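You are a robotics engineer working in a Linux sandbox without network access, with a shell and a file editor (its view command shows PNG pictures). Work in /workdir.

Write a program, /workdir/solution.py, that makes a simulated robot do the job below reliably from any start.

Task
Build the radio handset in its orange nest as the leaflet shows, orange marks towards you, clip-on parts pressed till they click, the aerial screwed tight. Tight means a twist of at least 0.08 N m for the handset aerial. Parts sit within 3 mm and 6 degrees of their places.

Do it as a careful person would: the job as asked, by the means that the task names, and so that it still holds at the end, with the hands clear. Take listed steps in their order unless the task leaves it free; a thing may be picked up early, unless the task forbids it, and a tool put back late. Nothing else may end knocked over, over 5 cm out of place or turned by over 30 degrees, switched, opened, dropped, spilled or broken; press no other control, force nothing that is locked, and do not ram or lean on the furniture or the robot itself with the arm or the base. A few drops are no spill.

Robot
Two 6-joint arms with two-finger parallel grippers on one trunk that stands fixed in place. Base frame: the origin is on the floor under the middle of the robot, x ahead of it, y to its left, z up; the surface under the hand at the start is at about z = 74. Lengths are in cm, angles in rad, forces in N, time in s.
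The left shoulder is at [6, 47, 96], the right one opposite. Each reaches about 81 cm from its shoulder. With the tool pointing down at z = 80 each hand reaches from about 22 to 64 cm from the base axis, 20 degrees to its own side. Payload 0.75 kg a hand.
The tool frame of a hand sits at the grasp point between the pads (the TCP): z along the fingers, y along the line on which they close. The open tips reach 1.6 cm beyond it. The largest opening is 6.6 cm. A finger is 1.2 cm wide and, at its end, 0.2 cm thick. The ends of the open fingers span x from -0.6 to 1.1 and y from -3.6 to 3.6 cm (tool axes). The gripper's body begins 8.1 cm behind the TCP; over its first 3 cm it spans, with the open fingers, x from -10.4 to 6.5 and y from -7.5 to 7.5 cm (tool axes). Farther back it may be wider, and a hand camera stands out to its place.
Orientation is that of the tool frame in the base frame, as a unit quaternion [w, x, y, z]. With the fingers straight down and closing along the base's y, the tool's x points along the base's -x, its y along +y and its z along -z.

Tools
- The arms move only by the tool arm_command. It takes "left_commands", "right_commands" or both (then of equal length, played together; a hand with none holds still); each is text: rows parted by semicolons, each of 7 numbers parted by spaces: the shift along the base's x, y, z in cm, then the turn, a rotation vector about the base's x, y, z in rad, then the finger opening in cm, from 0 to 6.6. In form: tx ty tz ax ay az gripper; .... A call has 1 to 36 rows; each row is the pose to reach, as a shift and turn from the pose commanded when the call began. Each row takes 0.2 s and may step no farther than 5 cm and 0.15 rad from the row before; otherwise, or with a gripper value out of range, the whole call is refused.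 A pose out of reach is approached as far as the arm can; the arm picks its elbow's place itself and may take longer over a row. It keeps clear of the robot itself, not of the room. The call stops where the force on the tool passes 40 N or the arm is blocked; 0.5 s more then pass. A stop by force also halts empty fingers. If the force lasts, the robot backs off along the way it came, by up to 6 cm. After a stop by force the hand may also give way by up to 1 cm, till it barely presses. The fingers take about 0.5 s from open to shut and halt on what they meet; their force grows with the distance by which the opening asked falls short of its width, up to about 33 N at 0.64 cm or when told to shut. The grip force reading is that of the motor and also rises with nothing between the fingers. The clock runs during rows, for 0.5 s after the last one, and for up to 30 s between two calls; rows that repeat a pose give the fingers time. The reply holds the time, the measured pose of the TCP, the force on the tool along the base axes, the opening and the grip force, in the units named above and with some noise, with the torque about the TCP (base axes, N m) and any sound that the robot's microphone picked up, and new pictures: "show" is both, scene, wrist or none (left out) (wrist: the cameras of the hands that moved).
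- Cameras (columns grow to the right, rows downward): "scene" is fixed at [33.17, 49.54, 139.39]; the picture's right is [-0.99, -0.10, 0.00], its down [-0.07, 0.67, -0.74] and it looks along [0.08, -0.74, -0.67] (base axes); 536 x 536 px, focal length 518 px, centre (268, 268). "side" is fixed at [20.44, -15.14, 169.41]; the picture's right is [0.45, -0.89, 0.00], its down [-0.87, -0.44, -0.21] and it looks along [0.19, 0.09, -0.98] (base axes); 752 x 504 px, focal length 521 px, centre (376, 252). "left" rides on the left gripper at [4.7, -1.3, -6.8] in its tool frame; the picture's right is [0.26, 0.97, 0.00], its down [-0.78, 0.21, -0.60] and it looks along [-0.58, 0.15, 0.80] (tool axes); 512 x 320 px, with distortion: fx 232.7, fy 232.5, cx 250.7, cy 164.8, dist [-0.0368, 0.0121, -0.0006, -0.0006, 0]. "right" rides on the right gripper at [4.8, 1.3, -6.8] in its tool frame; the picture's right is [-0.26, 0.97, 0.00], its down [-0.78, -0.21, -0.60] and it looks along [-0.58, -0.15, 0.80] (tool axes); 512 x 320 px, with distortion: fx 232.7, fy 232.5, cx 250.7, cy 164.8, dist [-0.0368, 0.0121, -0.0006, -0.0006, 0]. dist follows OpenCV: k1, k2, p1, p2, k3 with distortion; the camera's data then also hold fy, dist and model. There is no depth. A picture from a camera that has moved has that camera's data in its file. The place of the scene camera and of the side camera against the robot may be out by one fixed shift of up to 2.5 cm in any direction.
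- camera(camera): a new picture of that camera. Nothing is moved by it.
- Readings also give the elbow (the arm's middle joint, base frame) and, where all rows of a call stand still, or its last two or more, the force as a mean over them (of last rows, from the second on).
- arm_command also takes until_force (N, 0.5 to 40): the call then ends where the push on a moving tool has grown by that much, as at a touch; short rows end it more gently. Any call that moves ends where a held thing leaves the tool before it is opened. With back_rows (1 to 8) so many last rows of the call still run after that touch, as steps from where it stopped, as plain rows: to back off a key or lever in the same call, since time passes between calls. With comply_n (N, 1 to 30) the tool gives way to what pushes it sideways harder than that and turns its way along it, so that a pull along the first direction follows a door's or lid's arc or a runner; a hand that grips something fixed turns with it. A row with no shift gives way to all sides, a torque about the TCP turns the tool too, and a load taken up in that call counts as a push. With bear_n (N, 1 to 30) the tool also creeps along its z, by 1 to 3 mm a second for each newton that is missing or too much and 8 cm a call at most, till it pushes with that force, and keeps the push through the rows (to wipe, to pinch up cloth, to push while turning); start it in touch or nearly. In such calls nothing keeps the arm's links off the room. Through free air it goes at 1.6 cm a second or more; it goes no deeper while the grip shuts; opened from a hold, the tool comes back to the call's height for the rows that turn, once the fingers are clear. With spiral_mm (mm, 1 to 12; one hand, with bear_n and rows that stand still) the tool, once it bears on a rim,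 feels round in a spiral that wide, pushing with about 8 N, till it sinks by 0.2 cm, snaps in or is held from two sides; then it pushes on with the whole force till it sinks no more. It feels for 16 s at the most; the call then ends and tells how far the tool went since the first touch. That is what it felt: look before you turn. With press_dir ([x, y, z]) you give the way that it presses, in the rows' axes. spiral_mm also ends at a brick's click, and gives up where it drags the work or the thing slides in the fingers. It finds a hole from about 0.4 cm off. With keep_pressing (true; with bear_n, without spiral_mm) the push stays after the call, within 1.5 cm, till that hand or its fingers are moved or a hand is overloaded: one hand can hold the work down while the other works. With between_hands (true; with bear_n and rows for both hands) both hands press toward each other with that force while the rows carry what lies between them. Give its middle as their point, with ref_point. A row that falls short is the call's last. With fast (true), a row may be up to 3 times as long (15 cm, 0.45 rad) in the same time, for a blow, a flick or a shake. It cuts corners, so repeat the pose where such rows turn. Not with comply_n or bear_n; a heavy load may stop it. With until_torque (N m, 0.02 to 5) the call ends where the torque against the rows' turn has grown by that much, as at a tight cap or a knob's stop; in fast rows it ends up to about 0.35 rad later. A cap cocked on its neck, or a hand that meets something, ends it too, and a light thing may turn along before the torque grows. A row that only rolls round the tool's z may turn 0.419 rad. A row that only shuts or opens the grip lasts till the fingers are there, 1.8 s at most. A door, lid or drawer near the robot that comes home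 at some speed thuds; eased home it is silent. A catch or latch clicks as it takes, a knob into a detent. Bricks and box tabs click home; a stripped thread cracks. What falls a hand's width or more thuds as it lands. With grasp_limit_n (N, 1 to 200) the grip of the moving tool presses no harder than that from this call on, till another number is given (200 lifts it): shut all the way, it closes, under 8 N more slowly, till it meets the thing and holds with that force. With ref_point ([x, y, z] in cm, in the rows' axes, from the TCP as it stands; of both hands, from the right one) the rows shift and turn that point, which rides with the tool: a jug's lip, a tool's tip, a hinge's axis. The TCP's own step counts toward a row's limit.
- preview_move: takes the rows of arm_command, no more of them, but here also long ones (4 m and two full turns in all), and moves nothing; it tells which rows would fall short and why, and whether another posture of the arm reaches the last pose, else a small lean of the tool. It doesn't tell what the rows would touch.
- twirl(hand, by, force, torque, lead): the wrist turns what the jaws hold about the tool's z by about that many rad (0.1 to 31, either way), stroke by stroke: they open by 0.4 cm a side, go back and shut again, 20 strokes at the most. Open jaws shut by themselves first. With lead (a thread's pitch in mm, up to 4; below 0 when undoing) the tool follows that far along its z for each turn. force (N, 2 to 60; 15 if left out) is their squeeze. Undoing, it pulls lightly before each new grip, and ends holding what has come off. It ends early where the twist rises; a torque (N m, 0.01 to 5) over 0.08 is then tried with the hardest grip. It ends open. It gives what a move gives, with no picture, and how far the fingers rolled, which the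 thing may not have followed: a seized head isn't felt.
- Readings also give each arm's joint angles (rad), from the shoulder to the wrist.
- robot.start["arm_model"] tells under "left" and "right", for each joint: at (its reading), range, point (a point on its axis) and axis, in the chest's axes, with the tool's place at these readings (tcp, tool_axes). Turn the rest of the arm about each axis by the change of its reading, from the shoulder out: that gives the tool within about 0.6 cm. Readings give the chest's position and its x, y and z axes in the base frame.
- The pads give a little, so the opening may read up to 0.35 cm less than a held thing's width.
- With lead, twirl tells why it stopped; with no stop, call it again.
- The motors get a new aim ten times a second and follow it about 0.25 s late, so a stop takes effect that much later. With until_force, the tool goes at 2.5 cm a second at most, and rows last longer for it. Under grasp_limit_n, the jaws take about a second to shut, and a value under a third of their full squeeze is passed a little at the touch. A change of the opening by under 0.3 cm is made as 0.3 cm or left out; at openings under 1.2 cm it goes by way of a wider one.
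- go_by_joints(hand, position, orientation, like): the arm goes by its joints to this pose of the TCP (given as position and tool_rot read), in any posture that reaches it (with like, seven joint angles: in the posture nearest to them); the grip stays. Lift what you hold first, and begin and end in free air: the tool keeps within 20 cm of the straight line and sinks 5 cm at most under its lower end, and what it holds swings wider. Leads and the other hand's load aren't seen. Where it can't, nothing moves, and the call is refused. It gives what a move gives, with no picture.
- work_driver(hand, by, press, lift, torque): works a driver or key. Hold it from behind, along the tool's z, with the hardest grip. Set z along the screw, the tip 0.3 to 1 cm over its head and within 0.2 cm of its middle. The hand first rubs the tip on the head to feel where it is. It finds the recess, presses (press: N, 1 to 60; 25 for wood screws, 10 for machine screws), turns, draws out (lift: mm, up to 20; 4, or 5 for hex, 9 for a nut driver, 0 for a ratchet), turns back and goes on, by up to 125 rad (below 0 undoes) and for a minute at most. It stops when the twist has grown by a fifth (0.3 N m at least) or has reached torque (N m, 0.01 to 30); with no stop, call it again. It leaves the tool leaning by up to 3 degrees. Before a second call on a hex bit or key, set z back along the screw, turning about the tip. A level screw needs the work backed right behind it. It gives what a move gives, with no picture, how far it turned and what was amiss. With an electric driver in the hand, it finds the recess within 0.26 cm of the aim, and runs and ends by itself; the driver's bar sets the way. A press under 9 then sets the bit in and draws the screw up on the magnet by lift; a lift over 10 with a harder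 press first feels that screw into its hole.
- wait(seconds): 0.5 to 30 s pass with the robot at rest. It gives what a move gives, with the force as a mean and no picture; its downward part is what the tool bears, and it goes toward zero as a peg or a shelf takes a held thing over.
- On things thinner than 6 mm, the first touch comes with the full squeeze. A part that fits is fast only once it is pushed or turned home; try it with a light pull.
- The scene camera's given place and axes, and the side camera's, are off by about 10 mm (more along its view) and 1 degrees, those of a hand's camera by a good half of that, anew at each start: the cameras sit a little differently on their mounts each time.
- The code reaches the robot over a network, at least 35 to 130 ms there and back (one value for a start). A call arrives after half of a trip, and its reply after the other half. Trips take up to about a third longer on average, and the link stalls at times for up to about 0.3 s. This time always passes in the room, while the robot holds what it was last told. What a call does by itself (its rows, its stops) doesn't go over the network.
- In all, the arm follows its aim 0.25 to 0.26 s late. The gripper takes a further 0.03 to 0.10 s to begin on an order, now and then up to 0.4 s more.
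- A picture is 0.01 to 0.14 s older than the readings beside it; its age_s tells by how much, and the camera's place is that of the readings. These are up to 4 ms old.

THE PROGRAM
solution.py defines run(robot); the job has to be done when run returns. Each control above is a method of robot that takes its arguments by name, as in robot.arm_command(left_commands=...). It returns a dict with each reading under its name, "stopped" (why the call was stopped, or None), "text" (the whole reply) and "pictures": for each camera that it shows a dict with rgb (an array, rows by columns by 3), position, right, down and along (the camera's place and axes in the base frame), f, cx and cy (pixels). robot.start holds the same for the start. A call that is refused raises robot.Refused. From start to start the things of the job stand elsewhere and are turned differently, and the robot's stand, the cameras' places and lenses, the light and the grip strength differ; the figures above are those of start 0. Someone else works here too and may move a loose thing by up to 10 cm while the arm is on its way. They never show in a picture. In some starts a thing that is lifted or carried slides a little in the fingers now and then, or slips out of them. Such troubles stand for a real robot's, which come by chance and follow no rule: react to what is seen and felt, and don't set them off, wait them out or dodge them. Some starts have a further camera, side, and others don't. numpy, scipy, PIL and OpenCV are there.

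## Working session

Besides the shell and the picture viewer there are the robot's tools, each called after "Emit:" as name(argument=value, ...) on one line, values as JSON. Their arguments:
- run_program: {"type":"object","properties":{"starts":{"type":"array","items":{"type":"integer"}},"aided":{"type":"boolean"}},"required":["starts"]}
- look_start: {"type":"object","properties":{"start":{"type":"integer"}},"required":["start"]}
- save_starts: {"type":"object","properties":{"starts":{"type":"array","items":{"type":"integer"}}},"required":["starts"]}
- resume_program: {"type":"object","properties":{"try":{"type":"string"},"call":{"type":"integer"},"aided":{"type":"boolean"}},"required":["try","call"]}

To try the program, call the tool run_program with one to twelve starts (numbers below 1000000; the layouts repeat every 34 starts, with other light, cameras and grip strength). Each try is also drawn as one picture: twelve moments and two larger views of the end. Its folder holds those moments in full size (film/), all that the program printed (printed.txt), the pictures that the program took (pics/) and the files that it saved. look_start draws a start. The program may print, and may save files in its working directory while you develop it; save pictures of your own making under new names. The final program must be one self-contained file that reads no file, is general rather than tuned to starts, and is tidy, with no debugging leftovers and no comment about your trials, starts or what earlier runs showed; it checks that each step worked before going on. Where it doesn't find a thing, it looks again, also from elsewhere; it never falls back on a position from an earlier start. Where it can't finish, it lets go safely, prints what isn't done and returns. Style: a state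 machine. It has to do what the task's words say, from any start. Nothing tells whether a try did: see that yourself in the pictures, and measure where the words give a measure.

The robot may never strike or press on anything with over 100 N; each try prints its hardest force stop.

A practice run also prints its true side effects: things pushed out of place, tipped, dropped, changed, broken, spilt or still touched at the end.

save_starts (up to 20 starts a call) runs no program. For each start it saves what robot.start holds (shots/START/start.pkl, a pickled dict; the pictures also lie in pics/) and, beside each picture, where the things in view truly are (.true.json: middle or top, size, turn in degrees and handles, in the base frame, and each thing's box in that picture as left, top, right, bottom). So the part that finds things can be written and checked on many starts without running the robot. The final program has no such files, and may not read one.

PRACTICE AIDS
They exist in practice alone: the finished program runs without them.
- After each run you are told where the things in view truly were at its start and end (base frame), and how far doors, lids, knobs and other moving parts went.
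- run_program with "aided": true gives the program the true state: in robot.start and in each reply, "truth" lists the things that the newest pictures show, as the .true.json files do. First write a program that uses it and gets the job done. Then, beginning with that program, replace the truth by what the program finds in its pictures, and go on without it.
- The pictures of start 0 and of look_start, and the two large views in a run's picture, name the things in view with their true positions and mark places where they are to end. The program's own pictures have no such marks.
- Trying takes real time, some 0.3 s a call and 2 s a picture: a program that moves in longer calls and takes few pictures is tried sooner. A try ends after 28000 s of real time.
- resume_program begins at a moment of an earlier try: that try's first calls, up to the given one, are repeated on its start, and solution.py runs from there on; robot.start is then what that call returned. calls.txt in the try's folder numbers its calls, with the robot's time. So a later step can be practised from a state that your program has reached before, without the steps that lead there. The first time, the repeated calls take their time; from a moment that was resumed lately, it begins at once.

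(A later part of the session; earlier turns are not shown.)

```bash
cd /workdir; cat src/00_head.py src/10_geom.py src/20_parts.py
```

```text
"""Builds the radio handset in its nest. Lengths are in cm, angles in rad, forces in N."""

from dataclasses import dataclass, field
from functools import cached_property
from itertools import product

import cv2
import numpy as np
from scipy.spatial import ConvexHull
from scipy.spatial.transform import Rotation

PAINTS = ['plain', 'dark', 'light', 'orange', 'yellow', 'green', 'blue', 'red', 'screw']
PIXEL_ORIGIN = 0.5
# ---------------------------------------------------------------- geometry

X, Y, Z = np.eye(3)


def turn(vector):
    """Rotation matrix of a rotation vector."""
    return cv2.Rodrigues(np.asarray(vector, float))[0]


def rotvec(matrix):
    return Rotation.from_matrix(matrix).as_rotvec()


def frame(rotation=np.eye(3), place=(0, 0, 0)):
    out = np.eye(4)
    out[:3, :3], out[:3, 3] = rotation, place
    return out


def shift(x=0.0, y=0.0, z=0.0):
    return frame(place=(x, y, z))


def inverse(pose):
    back = pose[:3, :3].T
    return frame(back, -back @ pose[:3, 3])


def apply(pose, points):
    return np.asarray(points, float) @ pose[:3, :3].T + pose[:3, 3]


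def squared_up(matrix):
    u, _, v = np.linalg.svd(matrix)
    return u @ v


def unit(vector):
    return vector / (np.linalg.norm(vector, axis=-1, keepdims=True) + 1e-12)


def nudge(pose, step):
    """The pose after a turn and a shift, both in its own axes."""
    return pose @ frame(turn(step[:3]), step[3:])


def gap(pose, other):
    """The step that nudges pose to other."""
    between = inverse(pose) @ other
    return np.r_[rotvec(between[:3, :3]), between[:3, 3]]


def carried(local):
    """How a thing at this pose on a carrier is nudged as the carrier is."""
    back = local[:3, :3].T
    return np.block([[back, np.zeros((3, 3))], [back @ np.cross(np.eye(3), local[:3, 3]).T, back]])


def angle_between(a, b):
    return float(np.arccos(np.clip(unit(a) @ unit(b), -1, 1)))


def aligning(a, b):
    """The least rotation that takes direction a to direction b."""
    return turn(unit(np.cross(a, b)) * angle_between(a, b))


def spun(pose, angle, about):
    """The pose after a turn about the upright line through a point."""
    rotation = turn(angle * Z)
    return frame(rotation, about - rotation @ about) @ pose


def heading(pose):
    return float(np.arctan2(pose[1, 0], pose[0, 0]))


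def wrapped(angle):
    return (angle + np.pi) % (2 * np.pi) - np.pi


class Shape:
    """A rigid thing as convex solids, which hide, and as points on edges, which are matched."""

    SPACING = 0.16

    def __init__(self):
        self.solids, self.corners, self.rows, self.dots = [], [], [], []

    def edge(self, a, b, one, other, paint, crease=1.0):
        """An edge between faces with the normals one and other; crease 0 shows only as an outline."""
        a, b = np.asarray(a, float), np.asarray(b, float)
        count = max(1, int(round(np.linalg.norm(b - a) / self.SPACING)))
        for k in (np.arange(count) + 0.5) / count:
            self.rows.append(np.r_[a + k * (b - a), unit(b - a), one, other, crease, PAINTS.index(paint)])

    def solid(self, corners):
        corners = np.asarray(corners, float)
        self.corners.append(corners)
        self.solids.append(np.unique(ConvexHull(corners).equations.round(6), axis=0))
        return self

    def box(self, xs, ys, zs, paint, crease=1.0, hollow=False):
        """A solid box, or the edges of a hollow that is open at the top."""
        spans = np.array([sorted(xs), sorted(ys), sorted(zs)], float)
        faces = np.array([(1, -1), (1, -1), (1, 1)] if hollow else [(-1, 1)] * 3)
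        if not hollow:
            self.solid(list(product(*spans)))
        for along, i, j in product(range(3), (0, 1), (0, 1)) if paint else ():
            first, second = (along + 1) % 3, (along + 2) % 3
            a, b, one, other = np.zeros((4, 3))
            a[along], b[along] = spans[along]
            a[first] = b[first] = spans[first, i]
            a[second] = b[second] = spans[second, j]
            one[first], other[second] = faces[first, i], faces[second, j]
            self.edge(a, b, one, other, paint, crease)
        return self

    def outline(self, xs, ys, zs, paint):
        """The edges of a box that hides nothing."""
        self.box(xs, ys, zs, paint)
        del self.solids[-1], self.corners[-1]
        return self

    def lathe(self, x, y, profile, paint, crease=1.0):
        """A convex turned solid about an upright axis; the profile lists (radius, height) from below."""
        profile = np.array(profile, float)
        sides = 32 if profile[:, 0].max() > 0.45 else 16
        around = np.arange(sides + 1) * 2 * np.pi / sides
        spoke = np.c_[np.cos(around), np.sin(around), 0 * around]
        middle = unit(spoke[:-1] + spoke[1:])
        base = np.array([x, y, 0.0])
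        self.solid([base + r * s + z * Z for r, z in profile for s in spoke[:-1:sides // 16]])
        slopes = [(0, -1), *unit(np.diff(profile, axis=0)[:, ::-1] * [1, -1]), (0, 1)]
        for k, (r, z) in enumerate(profile):
            below, above = slopes[k], slopes[k + 1]
            for s in range(sides):
                normal = above[0] * middle[s] + above[1] * Z
                self.rows.append(np.r_[base + r * middle[s] + z * Z, np.cross(Z, middle[s]),
                                       below[0] * middle[s] + below[1] * Z, normal, crease, PAINTS.index(paint)])
                if k + 1 < len(profile):
                    self.edge(base + r * spoke[s] + z * Z, base + profile[k + 1, 0] * spoke[s] + profile[k + 1, 1] * Z,
                              above[0] * middle[s - 1] + above[1] * Z, normal, paint, 0.0)
        return self

    def patch(self, outline, normal, paint):
        """A flat mark or the mouth of a hole."""
        outline = np.asarray(outline, float)
        for a, b in zip(outline, np.roll(outline, -1, axis=0)):
            outward = unit(np.cross(b - a, normal))
            self.edge(a, b, normal, outward * np.sign(outward @ (a - outline.mean(axis=0))), paint, -1.0)
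        return self

    def disc(self, x, y, z, radius, paint, normal=Z):
        around = np.linspace(0, 2 * np.pi, max(12, int(32 * radius)), endpoint=False)
        radius /= np.cos(np.pi / len(around))
        return self.patch(np.c_[x + radius * np.cos(around), y + radius * np.sin(around), z + 0 * around], normal, paint)

    def dot(self, paint, normal, *points):
        """Places on the surface that have this paint."""
        self.dots += [np.r_[point, normal, PAINTS.index(paint)] for point in points]
        return self

    def rim(self, x, y, half_x, half_y, thickness, zs, paint, crease=1.0):
        """Four walls round an opening of these half sizes."""
        for k in (-1, 1):
            self.box((x + k * half_x, x + k * (half_x + thickness)),
                     (y - half_y - thickness, y + half_y + thickness), zs, paint, crease)
            self.box((x - half_x, x + half_x), (y + k * half_y, y + k * (half_y + thickness)), zs, paint, crease)
        return self

    def add(self, other, pose=np.eye(4)):
        rows = np.array(other.rows).reshape(-1, 14)
        rows[:, :12] = (rows[:, :12].reshape(-1, 3) @ pose[:3, :3].T).reshape(-1, 12)
        rows[:, :3] += pose[:3, 3]
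        self.rows = [*self.rows, *rows]
        self.corners += [apply(pose, c) for c in other.corners]
        self.solids += [planes @ inverse(pose) for planes in other.solids]
        return self

    @cached_property
    def table(self):
        return np.array(self.rows).reshape(-1, 14)

    @cached_property
    def hull(self):
        corners = np.vstack(self.corners)
        return corners[ConvexHull(corners).vertices]

    @cached_property
    def centre(self):
        return (self.hull.min(axis=0) + self.hull.max(axis=0)) / 2

    def holds(self, points, grow=0.0):
        """Which of the points lie inside the solids, grown by so much."""
        inside = np.zeros(points.shape[:-1], bool)
        for corners, planes in zip(self.corners, self.solids):
            near = ((points > corners.min(axis=0) - grow) & (points < corners.max(axis=0) + grow)).all(axis=-1)
            inside[near] |= (points[near] @ planes[:, :3].T + planes[:, 3] < grow).all(axis=1)
        return inside

    def hides(self, eye, points, grow=-0.012):
        """Which of the points the solids, grown by so much, hide from the eye."""
        if not self.solids:
            return np.zeros(len(points), bool)
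        planes = np.vstack(self.solids).astype(np.float32)
        starts = np.cumsum([0] + [len(s) for s in self.solids[:-1]])
        height = (planes[:, :3] @ eye + planes[:, 3] - grow).astype(np.float32)[:, None]
        rate = planes[:, :3] @ (points - eye).T.astype(np.float32)
        crossing = -height / np.where(np.abs(rate) < 1e-9, np.float32(1e-9), rate)
        enter = np.maximum.reduceat(np.where(rate <= -1e-9, crossing, np.float32(0)), starts)
        leave = np.minimum.reduceat(np.where(rate > -1e-9, crossing, np.float32(1)), starts)
        return (enter < leave).any(axis=0)
# ---------------------------------------------------------------- the kit
# A part's own axes: x to the user's right, -y towards the user, z up from its underside.

NEST_TOP, CASE_FLOOR, CASE_TOP, BOARD_TOP, COVER_TOP, SHAFT_TOP = 0.5, 0.32, 1.1, 1.18, 3.18, 2.6
STICK_X, STUD, LENS_PIN, BUTTON_PIN, SOCKET = 4.2, (0, 1.5), (-1.3, -1.4), (1.1, -1.3), (0, 1.1)
UPRIGHT, ON_SIDE, ON_EDGE, UPSIDE_DOWN = np.eye(3), turn(np.pi / 2 * X), turn(np.pi / 2 * Y), turn(np.pi * X)
ROUND = 24


def nest_shape():
    shape = Shape().box((-9.15, 9.15), (-4.35, 4.35), (0, NEST_TOP), 'orange')
    fence = (NEST_TOP, NEST_TOP + 0.27)
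    for i in (-1, 1):
        shape.box((i * 7.05, i * 7.44), (-3.35, 3.35), fence, 'plain', 0.6)
        for j in (-1, 1):
            shape.box((i * 4.56, i * 7.05), (j * 2.95, j * 3.35), fence, 'plain', 0.6)
            shape.disc(i * 8.51, j * 3.7, NEST_TOP, 0.28, 'screw')
    return shape.dot('orange', Z, *product((-8, 0, 8), (-2, 2), [NEST_TOP]))


def marked(shape, half, low, high):
    outline = [(-half, -2.91, low), (half, -2.91, low), (half, -2.91, high), (-half, -2.91, high)]
    return shape.patch(outline, -Y, 'orange').dot('orange', -Y, *product((-1, 0, 1), [-2.91], [(low + high) / 2]))


def case_shape():
    floor, top = CASE_FLOOR, CASE_TOP
    shape = Shape().outline((-7, 7), (-2.9, 2.9), (0, top), 'dark').box((-4.72, 4.72), (-2.9, 2.9), (0, floor), None)
    shape.box((-4.72, 4.72), (-2.63, 2.63), (floor, top), 'plain', hollow=True)
    shape.rim(0, 0, 2.45, 1.34, 0.22, (floor, floor + 0.27), 'plain', 0.6)
    for k in (-1, 1):
        shape.box((k * 4.72, k * 7), (-2.9, 2.9), (0, top), None).box((-4.72, 4.72), (k * 2.63, k * 2.9), (floor, top), None)
        shape.box((k * 6.5, k * 6.66), (-2.56, 2.56), (top, top + 0.34), 'plain')
        shape.lathe(k * 5.62, 1.1, [(0.29, top), (0.29, top + 0.33)], 'light')
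        shape.dot('light', Z, (k * 5.62, 1.1, top + 0.33)).dot('dark', Z, (k * 5.62, -1.1, top), (k * 3.7, 0, floor))
    return marked(shape.dot('dark', Y, *product((-1, 0, 1), [2.9], [0.7])), 2.02, 0.38, 1.06)


def battery_shape():
    shape = Shape().box((-2.34, 2.06), (-1.25, 1.25), (0.07, 1.66), 'orange', 0.5)
    terminals = Shape().lathe(-0.85, 0.62, [(0.35, 2.03), (0.35, 2.4)], 'plain').lathe(-0.85, -0.62, [(0.27, 2.03), (0.27, 2.4)], 'plain')
    shape.add(terminals, frame(ON_EDGE)).dot('orange', Z, *product((-2, 1.7), (-0.9, 0.9), [1.67]))
    return shape.dot('orange', -X, *product([-2.4], (-0.62, 0.62), [0.85])).dot('orange', -Z, (0, 0, 0.03)).dot(
        'orange', Y, (0, 1.27, 0.85)).dot('orange', -Y, (0, -1.27, 0.85))


def board_shape():
    top = BOARD_TOP
    shape = Shape().box((-6.4, 6.4), (-2.3, 2.3), (top - 0.16, top), 'green')
    for k, paint in ((-1, 'blue'), (1, 'yellow')):
        shape.rim(k * STICK_X, 0, 1.365, 1.365, 0.195, (top, top + 0.29), paint)
        shape.box((k * 4.84, k * 6.4), (-2.25, 2.25), (0, top - 0.16), 'plain')
        shape.dot(paint, Z, *product((k * STICK_X - 1.45, k * STICK_X + 1.45), (-1.45, 1.45), [top + 0.27]))
    shape.rim(*SOCKET, 0.675, 0.42, 0.22, (top, top + 0.33), 'dark')
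    shape.lathe(*BUTTON_PIN, [(0.3, top), (0.3, top + 0.28)], 'dark')
    return shape.dot('green', Z, *product((-STICK_X, -1.8, 1.8, STICK_X), (-0.5, 0.5), [top]))


def crystal_shape():
    return Shape().box((-0.63, 0.63), (-0.38, 0.38), (0.02, 1.38), 'plain')


def stick_shape(paint):
    shape = Shape().box((-1.29, 1.29), (-1.29, 1.29), (0, 1.26), paint, 0.6).lathe(0, 0, [(0.93, 1.26), (0.5, 1.94)], 'dark', 0.5)
    shape.lathe(0, 0, [(0.46, 1.94), (0.46, SHAFT_TOP)], 'plain', 0.5).lathe(0, 0, [(0.3, SHAFT_TOP), (0.3, 3.06)], 'plain', 0.5)
    for out in (X, Y, -X, -Y):
        shape.dot(paint, out, 1.3 * out + 0.6 * Z).dot('dark', unit(out + 0.5 * Z), 0.73 * out + 1.6 * Z)
    return shape.dot(paint, -Z, (0, 0, 0))


def cover_shape():
    top = COVER_TOP
    shape = Shape().box((-7, 7), (-2.9, 2.9), (0, top), 'plain')
    for x, y, radius in ((-STICK_X, 0, 1.075), (STICK_X, 0, 1.075), (*BUTTON_PIN, 0.7)):
        shape.disc(x, y, top, radius, 'dark').dot('dark', Z, (x, y, top))
    shape.lathe(*LENS_PIN, [(0.29, top), (0.29, top + 0.3)], 'dark').lathe(*STUD, [(0.2, top), (0.2, top + 0.8)], 'plain')
    shape.dot('light', Z, (-1.1, 1.3, top), (1.3, 1.4, top), (-6.2, 0, top), (6.2, 0, top))
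    return marked(shape, 1.78, 0.04, 0.66)


def knob_shape(profile, paint, bore):
    radius, height = profile[0][0], profile[-1][1]
    shape = Shape().lathe(0, 0, profile, paint, 0).disc(0, 0, 0, bore, 'dark', -Z)
    for out in (X, Y, -X, -Y):
        shape.dot(paint, out, radius * out + 0.4 * height * Z)
        shape.dot(paint, Z, 0.1 * out + height * Z).dot('dark', -Z, 0.1 * out)
    return shape


def aerial_shape():
    shape = Shape().lathe(0, 0, [(0.97, 0), (0.97, 1.92), (0.28, 2.62)], 'dark', 0)
    shape.lathe(0, 0, [(0.28, 2.62), (0.28, 8.14)], 'dark', 0).lathe(0, 0, [(0.39, 8.14), (0.39, 8.85)], 'dark', 0)
    for out in (X, Y, -X, -Y):
        shape.dot('dark', out, 0.95 * out + Z, 0.28 * out + 5 * Z, 0.37 * out + 8.5 * Z)
    return shape.dot('dark', Z, 8.95 * Z)


@dataclass
class Hold:
    """Two opposite faces to pinch: the axis that joins them, the box between them, and points to pinch at."""
    axis: int
    spans: tuple
    points: list
    cost: float = 0.0


class Body:
    """A rigid thing, with its pose on its carrier: the floor (None), the nest or a hand."""

    def __init__(self, name, shape):
        self.name, self.shape = name, shape
        self.carrier = self.local = None

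    @property
    def known(self):
        return self.local is not None

    @property
    def pose(self):
        return self.local if self.carrier is None else self.carrier.pose @ self.local

    @property
    def middle(self):
        return apply(self.pose, self.shape.centre)

    def correct(self, step):
        if self.known:
            self.local = nudge(self.local, step)

    def resting(self, rotation, place):
        """The pose with this rotation in which the thing stands on a point."""
        offset = rotation @ self.shape.centre
        offset[2] = (self.shape.hull @ rotation[2]).min()
        return frame(rotation, place - offset)


class Part(Body):
    """A part of the kit. It meets its host from entry above its seat on, and looks alike in so many turns."""

    def __init__(self, name, shape, host, seat, entry, symmetry, rests, holds):
        super().__init__(name, shape)
        self.host, self.seat, self.entry, self.symmetry, self.rests, self.holds = host, seat, entry, symmetry, rests, holds
        self.fitted = False


def kit():
    """The parts in the leaflet's order."""
    ledge = NEST_TOP + CASE_TOP
    deck, roof = ledge + BOARD_TOP, ledge + COVER_TOP
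    tumbling = (UPRIGHT, ON_SIDE, UPSIDE_DOWN)

    def along(xs, z):
        return [(x, 0, z) for x in xs]

    def round_hold(radius, low, high, cost=0.0, x=0.0, y=0.0):
        return Hold(1, ((x - 0.25, x + 0.25), (y - radius, y + radius), (low, high)),
                    [(x, y, z) for z in np.linspace(low, high, int((high - low) / 0.35) + 2)[1:-1]], cost)

    def stick(paint, x):
        return Part(f'{paint} stick', stick_shape(paint), 'board', shift(x, 0, deck), 0.3, 4, (ON_SIDE, UPRIGHT),
                    [Hold(1, ((-1.3, 1.3), (-1.3, 1.3), (0, 1.25)), along((0,), 0.6) + along((-0.5, 0, 0.5), 0.9))])

    def cap(paint, x):
        return Part(f'{paint} cap', knob_shape([(0.88, 0), (0.88, 1.13), (0.76, 1.36)], paint, 0.35), f'{paint} stick',
                    shift(x, 0, deck + SHAFT_TOP), 0.55, ROUND, tumbling, [round_hold(0.9, 0, 1.2)])

    return [
        Part('case', case_shape(), 'nest', shift(0, 0, NEST_TOP), 0.3, 1, (UPRIGHT,),
             [Hold(1, ((-7, 7), (-2.9, 2.9), (0, CASE_TOP)), along((-3, -1.5, 0, 1.5, 3), 0.6))]),
        Part('battery', battery_shape(), 'case', shift(0, 0, NEST_TOP + CASE_FLOOR + 0.05), 0.3, 1, tumbling,
             [Hold(1, ((-2.4, 2.0), (-1.3, 1.3), (0.1, 1.6)), along((-1, 0, 1), 0.9)),
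              Hold(0, ((-2.4, 2.4), (-1.0, 1.0), (0.5, 1.2)), along((0,), 0.85), 3.0),
              Hold(2, ((-2.4, 2.0), (-1.2, 1.2), (0, 1.7)), along((0,), 0.85), 1.0)]),
        Part('board', board_shape(), 'case', shift(0, 0, ledge), 0.36, 1, (UPRIGHT,),
             [Hold(1, ((-6.4, 6.4), (-2.3, 2.3), (0.85, 1.4)), along((-3, -1.5, 0, 1.5, 3), 1.13))]),
        Part('crystal', crystal_shape(), 'board', shift(*SOCKET, deck), 0.35, 2, (ON_SIDE, UPRIGHT, ON_EDGE),
             [Hold(0, ((-0.65, 0.65), (-0.4, 0.4), (0, 1.4)), along((0,), 0.7) + along((0,), 1.0)),
              Hold(1, ((-0.65, 0.65), (-0.4, 0.4), (0, 1.4)), along((0,), 0.7) + along((0,), 1.0)),
              Hold(2, ((-0.65, 0.65), (-0.4, 0.4), (0, 1.4)), along((0,), 0.7))]),
        Part('button', knob_shape([(0.585, 0), (0.585, 2.26), (0.43, 2.48)], 'green', 0.38), 'board', shift(*BUTTON_PIN, deck),
             0.32, ROUND, (ON_SIDE, UPRIGHT, UPSIDE_DOWN), [round_hold(0.6, 0, 2.2)]),
        stick('blue', -STICK_X), stick('yellow', STICK_X),
        Part('cover', cover_shape(), 'board', shift(0, 0, ledge), 1.2, 1, (UPRIGHT,),
             [Hold(1, ((-7, 7), (-2.9, 2.9), (0, COVER_TOP)), along((-5, -3, -1.5, 0, 1.5, 3, 5), 2.0))]),
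        Part('aerial', aerial_shape(), 'cover', shift(*STUD, roof), 0.85, ROUND, (UPRIGHT, ON_SIDE),
             [round_hold(0.95, 0, 1.95), round_hold(0.28, 3.2, 5.0, 3.0)]),
        Part('lens', knob_shape([(0.585, 0), (0.585, 0.85), (0.48, 1.13), (0.2, 1.33)], 'red', 0.35), 'cover', shift(*LENS_PIN, roof),
             0.32, ROUND, tumbling, [round_hold(0.6, 0, 1.0)]),
        cap('blue', -STICK_X), cap('yellow', STICK_X)]
```

```bash
cd /workdir; cat src/30_vision.py src/35_hand.py src/40_arm.py
```

```text
# ---------------------------------------------------------------- matching shapes to pictures

# What rises across an outline towards the inside of a thing of each paint, as weights of red, green and blue.
RISES = np.array([(0, 0, 0), (-.33, -.33, -.33), (.33, .33, .33), (1, -.2, -.8), (.55, .45, -1), (-.8, 1, -.2),
                  (-.65, -.35, 1), (1, -.6, -.4), (-.8, .1, 1)], np.float32)
# The middle and half width of the hues from orange to red, in degrees.
HUES = ((21, 11), (47, 12), (140, 35), (220, 25), (354, 13))
FARTHEST = 40


class View:
    """One picture, white-balanced, with its lens."""

    def __init__(self, picture):
        rgb = np.asarray(picture['rgb'], np.float32)
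        coarse = cv2.resize(rgb, None, fx=0.125, fy=0.125, interpolation=cv2.INTER_AREA).reshape(-1, 3)
        grey = coarse[np.ptp(coarse, axis=1) < 0.3 * coarse.max(axis=1)]
        grey = grey if len(grey) > 50 else coarse
        bright = grey[grey.sum(axis=1) >= np.percentile(grey.sum(axis=1), 70)]
        self.rgb = rgb / np.maximum(np.median(bright, axis=0), 1).astype(np.float32)
        self.size = np.array(rgb.shape[1::-1])
        self.focal = np.array([picture['f'], picture.get('fy', picture['f'])], float)
        self.middle = np.array([picture['cx'], picture['cy']], float) - PIXEL_ORIGIN
        self.lens = np.array(picture.get('dist', np.zeros(5)), float)
        self.told = frame(squared_up(np.array([picture[k] for k in ('right', 'down', 'along')], float).T),
                          picture['position'])
        self.blocked = np.zeros(rgb.shape[:2], np.uint8)

    def project(self, points):
        """Pixels of points that are given in the camera's axes."""
        flat = points[..., :2] / np.maximum(points[..., 2:], 0.3)
        x, y = flat[..., 0], flat[..., 1]
        k1, k2, p1, p2 = self.lens[:4]
        r2 = np.minimum(x * x + y * y, 3.0)
        scale = 1 + r2 * (k1 + r2 * k2)
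        bent = np.stack([x * scale + 2 * p1 * x * y + p2 * (r2 + 2 * x * x),
                         y * scale + 2 * p2 * x * y + p1 * (r2 + 2 * y * y)], -1)
        return bent * self.focal + self.middle

    def rays(self, pixels):
        matrix = np.array([[self.focal[0], 0, self.middle[0]], [0, self.focal[1], self.middle[1]], [0, 0, 1]])
        flat = cv2.undistortPoints(np.asarray(pixels, float).reshape(-1, 1, 2), matrix, self.lens).reshape(-1, 2)
        return np.c_[flat, np.ones(len(flat))]

    def on_level(self, pixels, z):
        """Where the rays through these pixels meet the level z."""
        rays = self.rays(pixels) @ self.pose[:3, :3].T
        return self.pose[:3, 3] + rays * ((z - self.pose[2, 3]) / np.minimum(rays[:, 2:], -1e-3))

    def shows(self, pixels, border=3):
        inside = ((pixels >= border) & (pixels <= self.size - 1 - border)).all(axis=-1)
        spots = np.clip(np.round(pixels), 0, self.size - 1).astype(int)
        return inside & (self.blocked[spots[..., 1], spots[..., 0]] == 0)

    def sample(self, pixels, image=None):
        pixels = np.asarray(pixels, np.float32)
        flat = pixels.reshape(len(pixels), -1, 2)
        out = cv2.remap(self.rgb if image is None else image, flat, None, cv2.INTER_LINEAR, borderMode=cv2.BORDER_REPLICATE)
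        return out.reshape(pixels.shape[:-1] + out.shape[2:])

    @cached_property
    def paints(self):
        """For each pixel and paint, how well the one suits the other (0 to 1)."""
        soft = cv2.GaussianBlur(self.rgb, (0, 0), 0.8)
        hue, value = cv2.cvtColor(soft, cv2.COLOR_RGB2HSV)[..., 0], soft.max(axis=2)
        vivid = np.clip((np.ptp(soft, axis=2) / (value + 0.1) - 0.17) / 0.18, 0, 1)
        greys = [np.clip(level / 0.2, 0, 1) * (1 - vivid) for level in (0.62 - value, value - 0.42)]
        tints = [np.clip(1.5 - np.abs((hue - middle + 180) % 360 - 180) / width, 0, 1) * vivid for middle, width in HUES]
        return np.stack([1 - vivid, *greys, *tints], -1)

    @cached_property
    def slopes(self):
        """The gradient against the local brightness, with a border: its products xx, xy, yy, and what it is for each paint."""
        soft = cv2.GaussianBlur(self.rgb, (0, 0), 1.2)
        level = cv2.GaussianBlur(self.rgb.max(axis=2), (0, 0), 3)[..., None] + 0.15
        dx, dy = (cv2.copyMakeBorder(cv2.Sobel(soft, cv2.CV_32F, *d, scale=0.125) / level, *[FARTHEST] * 4, cv2.BORDER_CONSTANT)
                  for d in ((1, 0), (0, 1)))
        third = np.full(3, 1 / 3, np.float32)
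        return ((dx * dx) @ third, (dx * dy) @ third, (dy * dy) @ third), (dx @ RISES.T, dy @ RISES.T)

    @cached_property
    def hidden(self):
        return np.pad(self.blocked > 0, FARTHEST, constant_values=True)


@dataclass
class Edges:
    """The edge points of a shape that a view should show."""
    index: np.ndarray
    points: np.ndarray
    pixels: np.ndarray
    normals: np.ndarray
    paints: np.ndarray
    weights: np.ndarray


@dataclass
class Match:
    """A shape's pose in the camera's axes, the share and number of edge points that agree, and their information."""
    pose: np.ndarray
    share: float = 0.0
    count: float = 0.0
    information: np.ndarray = field(default_factory=lambda: np.zeros((6, 6)))


def visible_edges(view, shape, pose, screens=(), most=700):
    """screens are other (shape, pose) that may stand in front."""
    table, eye = shape.table, inverse(pose)[:3, 3]
    sight = unit(eye - table[:, :3])
    one, other = (sight * table[:, 6:9]).sum(axis=1), (sight * table[:, 9:12]).sum(axis=1)
    crease = table[:, 12]
    outline = ((one > 0) != (other > 0)) & (crease >= 0)
    keep = outline | ((crease > 0) & (one > 0.05) & (other > 0.05)) | ((crease < 0) & (one > 0.15))
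    keep &= np.abs((sight * table[:, 3:6]).sum(axis=1)) < 0.95
    seen = apply(pose, table[:, :3])
    index = np.flatnonzero(keep & (seen[:, 2] > 2) & view.shows(view.project(seen)))
    index = index[::1 + len(index) // (3 * most)]
    index = index[~shape.hides(eye, table[index, :3] + 0.02 * sight[index])]
    for screen, place in screens:
        back = inverse(place)
        index = index[~screen.hides(back[:3, 3], apply(back, seen[index]), grow=0.1)]
    index = index[::1 + len(index) // most]
    rows, seen = table[index], seen[index]
    pixels = view.project(seen)
    along = view.project(seen + 0.01 * rows[:, 3:6] @ pose[:3, :3].T) - pixels
    normals = unit(along[:, ::-1] * [1, -1])
    outward = np.where(crease[index, None] < 0, rows[:, 9:12], rows[:, 6:9] + rows[:, 9:12])
    normals *= np.sign(((view.project(seen + 0.01 * outward @ pose[:3, :3].T) - pixels) * normals).sum(axis=1, keepdims=True))
    bounding = outline[index] | (crease[index] < 0)
    return Edges(index, rows[:, :3], pixels, normals, rows[:, 13].astype(int) * bounding,
                 np.where(bounding, 1.0, 0.5 * crease[index]))


def edge_strength(plain, rise, paints):
    """How well a gradient along the outward normal, of this size and this rise of the paint, suits an edge."""
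    return np.where(paints[:, None] > 0, np.maximum(0.3 * plain - rise, 0), plain)


def edge_offsets(view, edges, reach):
    """How far along its normal each edge truly lies, and how clear it is (0 to 1)."""
    step = 0.5 if reach < 4 else 1.0
    across = np.arange(-np.ceil(reach / step) * step - 1.5, np.ceil(reach / step) * step + 1.51, step)
    normals = edges.normals[:, None, None]
    spots = (edges.pixels[:, None, None] + across[None, :, None, None] * normals
             + np.array([-1.5, -0.5, 0.5, 1.5])[None, None, :, None] * normals[..., ::-1] * [1, -1])
    colours = view.sample(spots).mean(axis=2)
    span = int(round(2 / step))
    level = colours.max(axis=2).mean(axis=1)[:, None, None] + 0.15
    slope = (colours[:, span:] - colours[:, :-span]) / level
    strength = edge_strength(np.linalg.norm(slope, axis=2) / np.sqrt(3), (slope @ RISES[edges.paints, :, None])[..., 0], edges.paints)
    before, here, after = strength[:, :-2], strength[:, 1:-1], strength[:, 2:]
    places = across[span // 2 + 1:-span // 2 - 1]
    peaks = np.where((here >= before) & (here > after), here, 0)
    best = (np.sqrt(peaks) * np.exp(-0.5 * (places / reach) ** 2)).argmax(axis=1)
    pick = np.arange(len(best)), best
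    bend = np.minimum(before[pick] - 2 * here[pick] + after[pick], -1e-6)
    offsets = places[best] + step * np.clip(0.5 * (before[pick] - after[pick]) / bend, -0.5, 0.5)
    clear = np.clip((peaks[pick] - 0.025) / 0.07, 0, 1)
    return offsets, clear * view.shows(edges.pixels + offsets[:, None] * edges.normals, 2)


def edge_jacobian(view, edges, pose):
    """How each edge moves along its normal as the pose is nudged."""
    seen = apply(pose, edges.points)
    scaled = edges.normals * view.focal / seen[:, 2:]
    pull = np.c_[scaled, -(scaled * seen[:, :2]).sum(axis=1) / seen[:, 2]] @ pose[:3, :3]
    return np.c_[np.cross(edges.points, pull), pull]


def firmness(pose, axes, turns, shifts, about=(0, 0, 0)):
    """Information that holds a pose within these spreads, along axes (given like the pose), about a point of its own."""
    own = pose[:3, :3].T @ axes
    mix = np.zeros((6, 6))
    mix[:3, :3] = mix[3:, 3:] = own.T
    mix[3:, :3] = own.T @ np.cross(np.eye(3), np.asarray(about, float)).T
    return mix.T @ np.diag(1 / np.square(np.r_[np.broadcast_to(turns, 3), np.broadcast_to(shifts, 3)])) @ mix


def refine(view, shape, pose, prior, firm, screens=(), reaches=(6, 4, 2.5, 1.5, 1.5)):
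    """Moves the pose till the shape's edges lie on the picture's, held towards the prior by firm."""
    match = Match(pose)
    for reach in reaches:
        edges = visible_edges(view, shape, pose, screens)
        if len(edges.index) < 8:
            return Match(pose)
        offsets, clear = edge_offsets(view, edges, reach)
        jacobian = edge_jacobian(view, edges, pose)
        pulled, step = gap(pose, prior), np.zeros(6)
        spread = 0.5 + 0.2 * reach
        for width in (1.5 * reach, reach, max(0.6 * reach, 1.0)):
            left = offsets - jacobian @ step
            weights = clear * edges.weights / (1 + (2 * left / width) ** 2) ** 2 / spread ** 2
            information = jacobian.T @ (jacobian * weights[:, None])
            step = np.linalg.solve(information + firm, jacobian.T @ (weights * offsets) + firm @ pulled)
        pose = nudge(pose, step)
        agree = (edges.weights * clear * np.exp(-0.5 * ((offsets - jacobian @ step) / 0.7) ** 2)).sum()
        match = Match(pose, agree / edges.weights.sum(), agree, information)
    return match


def slide_search(view, shape, pose, radius, screens=()):
    """The best fit among sideways shifts by up to radius pixels, as (score, pose)."""
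    edges = visible_edges(view, shape, pose, screens, most=130)
    if len(edges.index) < 8:
        return 0.0, pose
    radius = int(min(radius, FARTHEST))
    step = 2 if radius < 20 else 3
    span = np.arange(-(radius // step) * step, radius + 1, step)
    moves = np.stack(np.meshgrid(span, span), -1).reshape(-1, 2)
    strides = [1, view.hidden.shape[1]]
    cells = ((np.round(edges.pixels).astype(int) + FARTHEST) @ strides)[:, None] + moves @ strides
    (xx, xy, yy), (dx, dy) = view.slopes
    x, y = edges.normals.T.astype(np.float32)[..., None]
    plain = np.sqrt(np.abs(x * x * xx.take(cells) + 2 * x * y * xy.take(cells) + y * y * yy.take(cells)))
    painted = cells * len(RISES) + edges.paints[:, None]
    strength = np.tanh(edge_strength(plain, x * dx.take(painted) + y * dy.take(painted), edges.paints) / 0.05)
    scores = edges.weights @ np.where(view.hidden.take(cells), 0.2, strength) / edges.weights.sum()
    best = (scores - 0.04 * (moves ** 2).sum(axis=1) / radius ** 2).argmax()
    middle = apply(pose, edges.points).mean(axis=0)
    ray = view.rays(view.project(middle) + moves[best])[0]
    return scores[best], shift(*(ray * middle[2] - middle)) @ pose


def paint_agreement(view, shape, pose, screens=()):
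    """How well the shape's paints are seen where they should be (0 to 1); None where none is in view."""
    dots, eye = np.array(shape.dots).reshape(-1, 7), inverse(pose)[:3, 3]
    sight, seen = unit(eye - dots[:, :3]), apply(pose, dots[:, :3])
    shown = ((sight * dots[:, 3:6]).sum(axis=1) > 0.2) & view.shows(view.project(seen))
    shown &= ~shape.hides(eye, dots[:, :3] + 0.05 * dots[:, 3:6])
    for screen, place in screens:
        back = inverse(place)
        shown &= ~screen.hides(back[:3, 3], apply(back, seen))
    if not shown.any():
        return None
    columns, rows = np.round(view.project(seen[shown])).astype(int).T
    paints = dots[shown, 6].astype(int)
    suits = view.paints[rows, columns, paints]
    return np.mean([suits[paints == paint].mean() for paint in np.unique(paints)])
# ---------------------------------------------------------------- the gripper

TIP = 1.6
PAD_X = 0.34
# Sections of a finger: z, then its span along x and, from the pad outwards, along y.
FINGER = np.array([(TIP, -0.154, 0.833, 0.0, 0.162), (-0.9, -1.019, 1.343, 0.232, 1.245), (-2.2, -1.6, 1.6, 0.25, 1.85),
                   (-5.5, -3.4, 1.6, 0.25, 2.0)])
KNUCKLE = np.array([(-3.0, -1.0, 1.8, 0.6, 3.4), (-5.5, -3.0, 2.0, 0.6, 4.0)])


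def section(row, width, side):
    z, x0, x1, y0, y1 = row
    return np.array([(x0, y0, z), (x1, y0, z), (x1, y1, z), (x0, y1, z)]) * [1, side, 1] + side * width / 2 * Y


def finger_shape(width):
    """The outlines of the fingers' ends."""
    shape = Shape()
    for side in (-1, 1):
        tip, root = (section(row, width, side) for row in FINGER[:2])
        shape.solid(np.vstack([tip, root]))
        normals = unit(np.cross(tip - root, np.roll(root, -1, axis=0) - root))
        normals *= np.sign((normals * (root - shape.corners[-1].mean(axis=0))).sum(axis=1, keepdims=True))
        for k in range(4):
            shape.edge(tip[k], root[k], normals[k - 1], normals[k], 'dark', 0)
            shape.edge(tip[k], tip[(k + 1) % 4], normals[k], Z, 'dark', 0)
    return shape


def block_fingers(view, mount, width):
    """Marks the pixels that the fingers cover."""
    for side, rows in product((-1, 1), (FINGER[:2], FINGER[1:3], FINGER[2:], KNUCKLE)):
        corners = np.vstack([section(row, width, side) for row in rows])
        pixels = view.project(apply(inverse(mount), corners))
        cv2.fillConvexPoly(view.blocked, cv2.convexHull(np.round(pixels).astype(np.int32)), 1)
    view.blocked = cv2.dilate(view.blocked, cv2.getStructuringElement(cv2.MORPH_ELLIPSE, (7, 7)))


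def find_mount(view, told, width):
    """Where the camera truly sits on the gripper, from the fingers in its picture."""
    shape, prior = finger_shape(width), inverse(told)
    firm = firmness(prior, np.eye(3), 0.006, [0.35, 0.35, 0.7], about=told[:3, 3])
    starts = sorted((slide_search(view, shape, shift(z=z) @ prior, 28) for z in np.arange(-1.6, 1.7, 0.4)), key=lambda s: -s[0])
    match = max((refine(view, shape, pose, prior, firm) for _, pose in starts[:3]), key=lambda m: m.share)
    return inverse(match.pose), match.share
# ---------------------------------------------------------------- the arms

SIDES = {'left': 1, 'right': -1}
UPPER_ARM, FOREARM, HAND = np.array([5.955, 0, 30.0]), 30.0, 19.97
CRANK = np.arctan2(UPPER_ARM[0], UPPER_ARM[2])
LOWEST = np.array([-2.9, -1.7, CRANK + 0.27, -2.9, 0.25, -2.93])
HIGHEST = np.array([2.9, 1.15, 2.9, 2.9, 2.08, 2.93])
DOWN = np.diag([-1.0, 1.0, -1.0])
WIDEST = 6.6

# The joints are springs (N m per rad) that sag under the arm's weight and stick within a band (rad).
STIFFNESS = np.array([90.0, 225.0, 215.0, 48.0, 78.0, 20.0])
SAG_BY_TOOL = np.array([0, 0.15, 0.10, 0.35, 0.35, 0]) * 1e-3
SAG_BY_WRIST = np.array([0, 0.26, 0.23, 0, 0, 0]) * 1e-3
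BAND = np.array([4.3, 2.5, 8.0, 1.5, 1.5, 3.5]) * 1e-3
BAND_BY_SAG = np.array([0, 0.5, 0, 0, 0, 0])


class Setback(Exception):
    """A step did not work out; the message says how."""


def spins(axis, angles):
    """Rotations about the y (1) or z (2) axis."""
    out = np.zeros(np.shape(angles) + (3, 3))
    a, b = (axis + 1) % 3, (axis + 2) % 3
    out[..., axis, axis] = 1
    out[..., a, a] = out[..., b, b] = np.cos(angles)
    out[..., b, a] = np.sin(angles)
    out[..., a, b] = -out[..., b, a]
    return out


class Linkage:
    """The geometry of one arm: waist, shoulder, elbow, forearm roll, wrist pitch, wrist roll."""

    def __init__(self, side, chest):
        self.shoulder = np.asarray(chest, float) + [6.0, 47.0 * SIDES[side], 0]
        self.signs = np.where([1, 0, 0, 1, 0, 1], -SIDES[side], 1)

    def chain(self, joints):
        """The tool's pose, and a point on and the direction of each joint's axis."""
        rotation, place, points, axes = np.eye(3), self.shoulder, [], []
        links = (0 * Z, UPPER_ARM, 0 * Z, FOREARM * Z, 0 * Z, HAND * Z)
        for axis, sign, angle, link in zip((2, 1, 1, 2, 1, 2), self.signs, joints, links):
            rotation = rotation @ spins(axis, sign * angle)
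            points.append(place)
            axes.append(sign * rotation[:, axis])
            place = place + rotation @ link
        return frame(rotation, place), np.array(points), np.array(axes)

    def tool(self, joints):
        return self.chain(joints)[0]

    def jacobian(self, joints, point=None):
        """How the tool turns, and how a point on it shifts, for each joint (base axes)."""
        tool, points, axes = self.chain(joints)
        return np.c_[axes, np.cross(axes, (tool[:3, 3] if point is None else point) - points)].T

    def solve(self, poses):
        """Joint angles for one tool pose or many; out of reach, the elbow comes out straight."""
        wrist = poses[..., :3, 3] - HAND * poses[..., :3, 2] - self.shoulder
        upper = np.linalg.norm(UPPER_ARM)
        bend = np.arccos(np.clip(((wrist ** 2).sum(axis=-1) - upper ** 2 - FOREARM ** 2) / (2 * upper * FOREARM), -1, 1))
        waist = np.arctan2(wrist[..., 1], wrist[..., 0])
        lean = (np.arctan2(np.hypot(wrist[..., 0], wrist[..., 1]), wrist[..., 2])
                - np.arctan2(FOREARM * np.sin(bend), upper + FOREARM * np.cos(bend)))
        rest = np.swapaxes(spins(2, waist) @ spins(1, lean + bend), -1, -2) @ poses[..., :3, :3]
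        return self.signs * np.stack([waist, lean - CRANK, bend + CRANK, np.arctan2(rest[..., 1, 2], rest[..., 0, 2]),
                                      np.arccos(np.clip(rest[..., 2, 2], -1, 1)),
                                      np.arctan2(rest[..., 2, 1], -rest[..., 2, 0])], -1)

    def sag(self, joints):
        tool, points, axes = self.chain(joints)
        return (SAG_BY_TOOL * np.cross(tool[:3, 3] - points, axes)[:, 2]
                + SAG_BY_WRIST * np.cross(points[4] - points, axes)[:, 2])


class Arm:
    """Moves one arm in the joint angles that its motors read, making up for sag and friction."""

    def __init__(self, robot, side):
        self.robot, self.side = robot, side
        self.linkage = Linkage(side, robot.start['chest position'])
        self.bias, self.lean = np.zeros(6), np.zeros(6)
        self.aim, self.opening = None, WIDEST
        self.sounds = []
        self.read(robot.start)

    def read(self, reply):
        self.reply = reply
        joints = np.delete(reply[self.side + '_joint angles'], 2)
        missing = reply[self.side + '_position'] - self.linkage.tool(joints)[:3, 3]
        self.joints = joints + np.linalg.pinv(self.linkage.jacobian(joints)[3:]) @ missing
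        self.width = reply[self.side + '_width']
        self.force = np.array(reply.get(self.side + '_mean force', reply[self.side + '_wrist_force']), float)
        if reply.get('heard'):
            self.sounds.append(str(reply['heard']))

    def regain(self):
        """Makes the commanded pose known again; for free air only."""
        aim = np.clip(self.joints - self.linkage.sag(self.joints), LOWEST - 0.1, HIGHEST + 0.1)
        pose = self.linkage.tool(aim)
        self.read(self.robot.go_by_joints(hand=self.side, position=pose[:3, 3].tolist(),
                                          orientation=np.roll(Rotation.from_matrix(pose[:3, :3]).as_quat(), 1).tolist(),
                                          like=np.insert(aim, 2, 0).tolist()))
        self.aim, self.bias, self.lean = aim, np.zeros(6), np.zeros(6)

    def aim_for(self, joints, lean):
        sag = self.linkage.sag(joints)
        return joints - sag - self.bias + lean * (BAND + BAND_BY_SAG * np.abs(sag))

    def send(self, aims, openings=None, **options):
        """Commands these joint angles, a row each, or more rows where the step is too long for one."""
        rows, before = [], self.aim
        for aim, opening in zip(aims, np.broadcast_to(self.opening if openings is None else openings, len(aims))):
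            step = np.linalg.norm(gap(self.linkage.tool(before), self.linkage.tool(aim)).reshape(2, 3), axis=1)
            count = int(max(step / [0.145, 4.8])) + 1
            rows += [(before + (aim - before) * k / count, opening) for k in range(1, count + 1)]
            before = aim
        while rows:
            now, rows = rows[:36], rows[36:]
            origin = self.linkage.tool(self.aim)
            poses = [self.linkage.tool(aim) for aim, _ in now]
            text = ';'.join(' '.join(f'{number:.5f}' for number in (*(pose - origin)[:3, 3],
                                                                    *rotvec(pose[:3, :3] @ origin[:3, :3].T), opening))
                            for pose, (_, opening) in zip(poses, now))
            self.read(self.robot.arm_command(**{self.side + '_commands': text}, **({} if rows else options)))
            self.aim, self.opening = now[-1]
            if self.reply['stopped']:
                self.aim = self.joints
                raise Setback(f'the {self.side} arm was stopped: {self.reply["stopped"]}')

    def follow(self, path, openings=None, **options):
        """Goes through these joint angles, leaning on each joint the way that it has to go."""
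        aims, before = [], self.joints
        for joints in path:
            self.lean = np.clip(self.lean + (joints - before) / 0.001, -1, 1)
            aims.append(self.aim_for(joints, self.lean))
            before = joints
        self.send(aims, openings, **options)

    def give(self, joints, force, point=None, torque=(0, 0, 0)):
        """By how much the joints yield when the tool pushes with this force at a point."""
        return self.linkage.jacobian(joints, point).T @ np.r_[torque, np.asarray(force) / 100] / STIFFNESS
```

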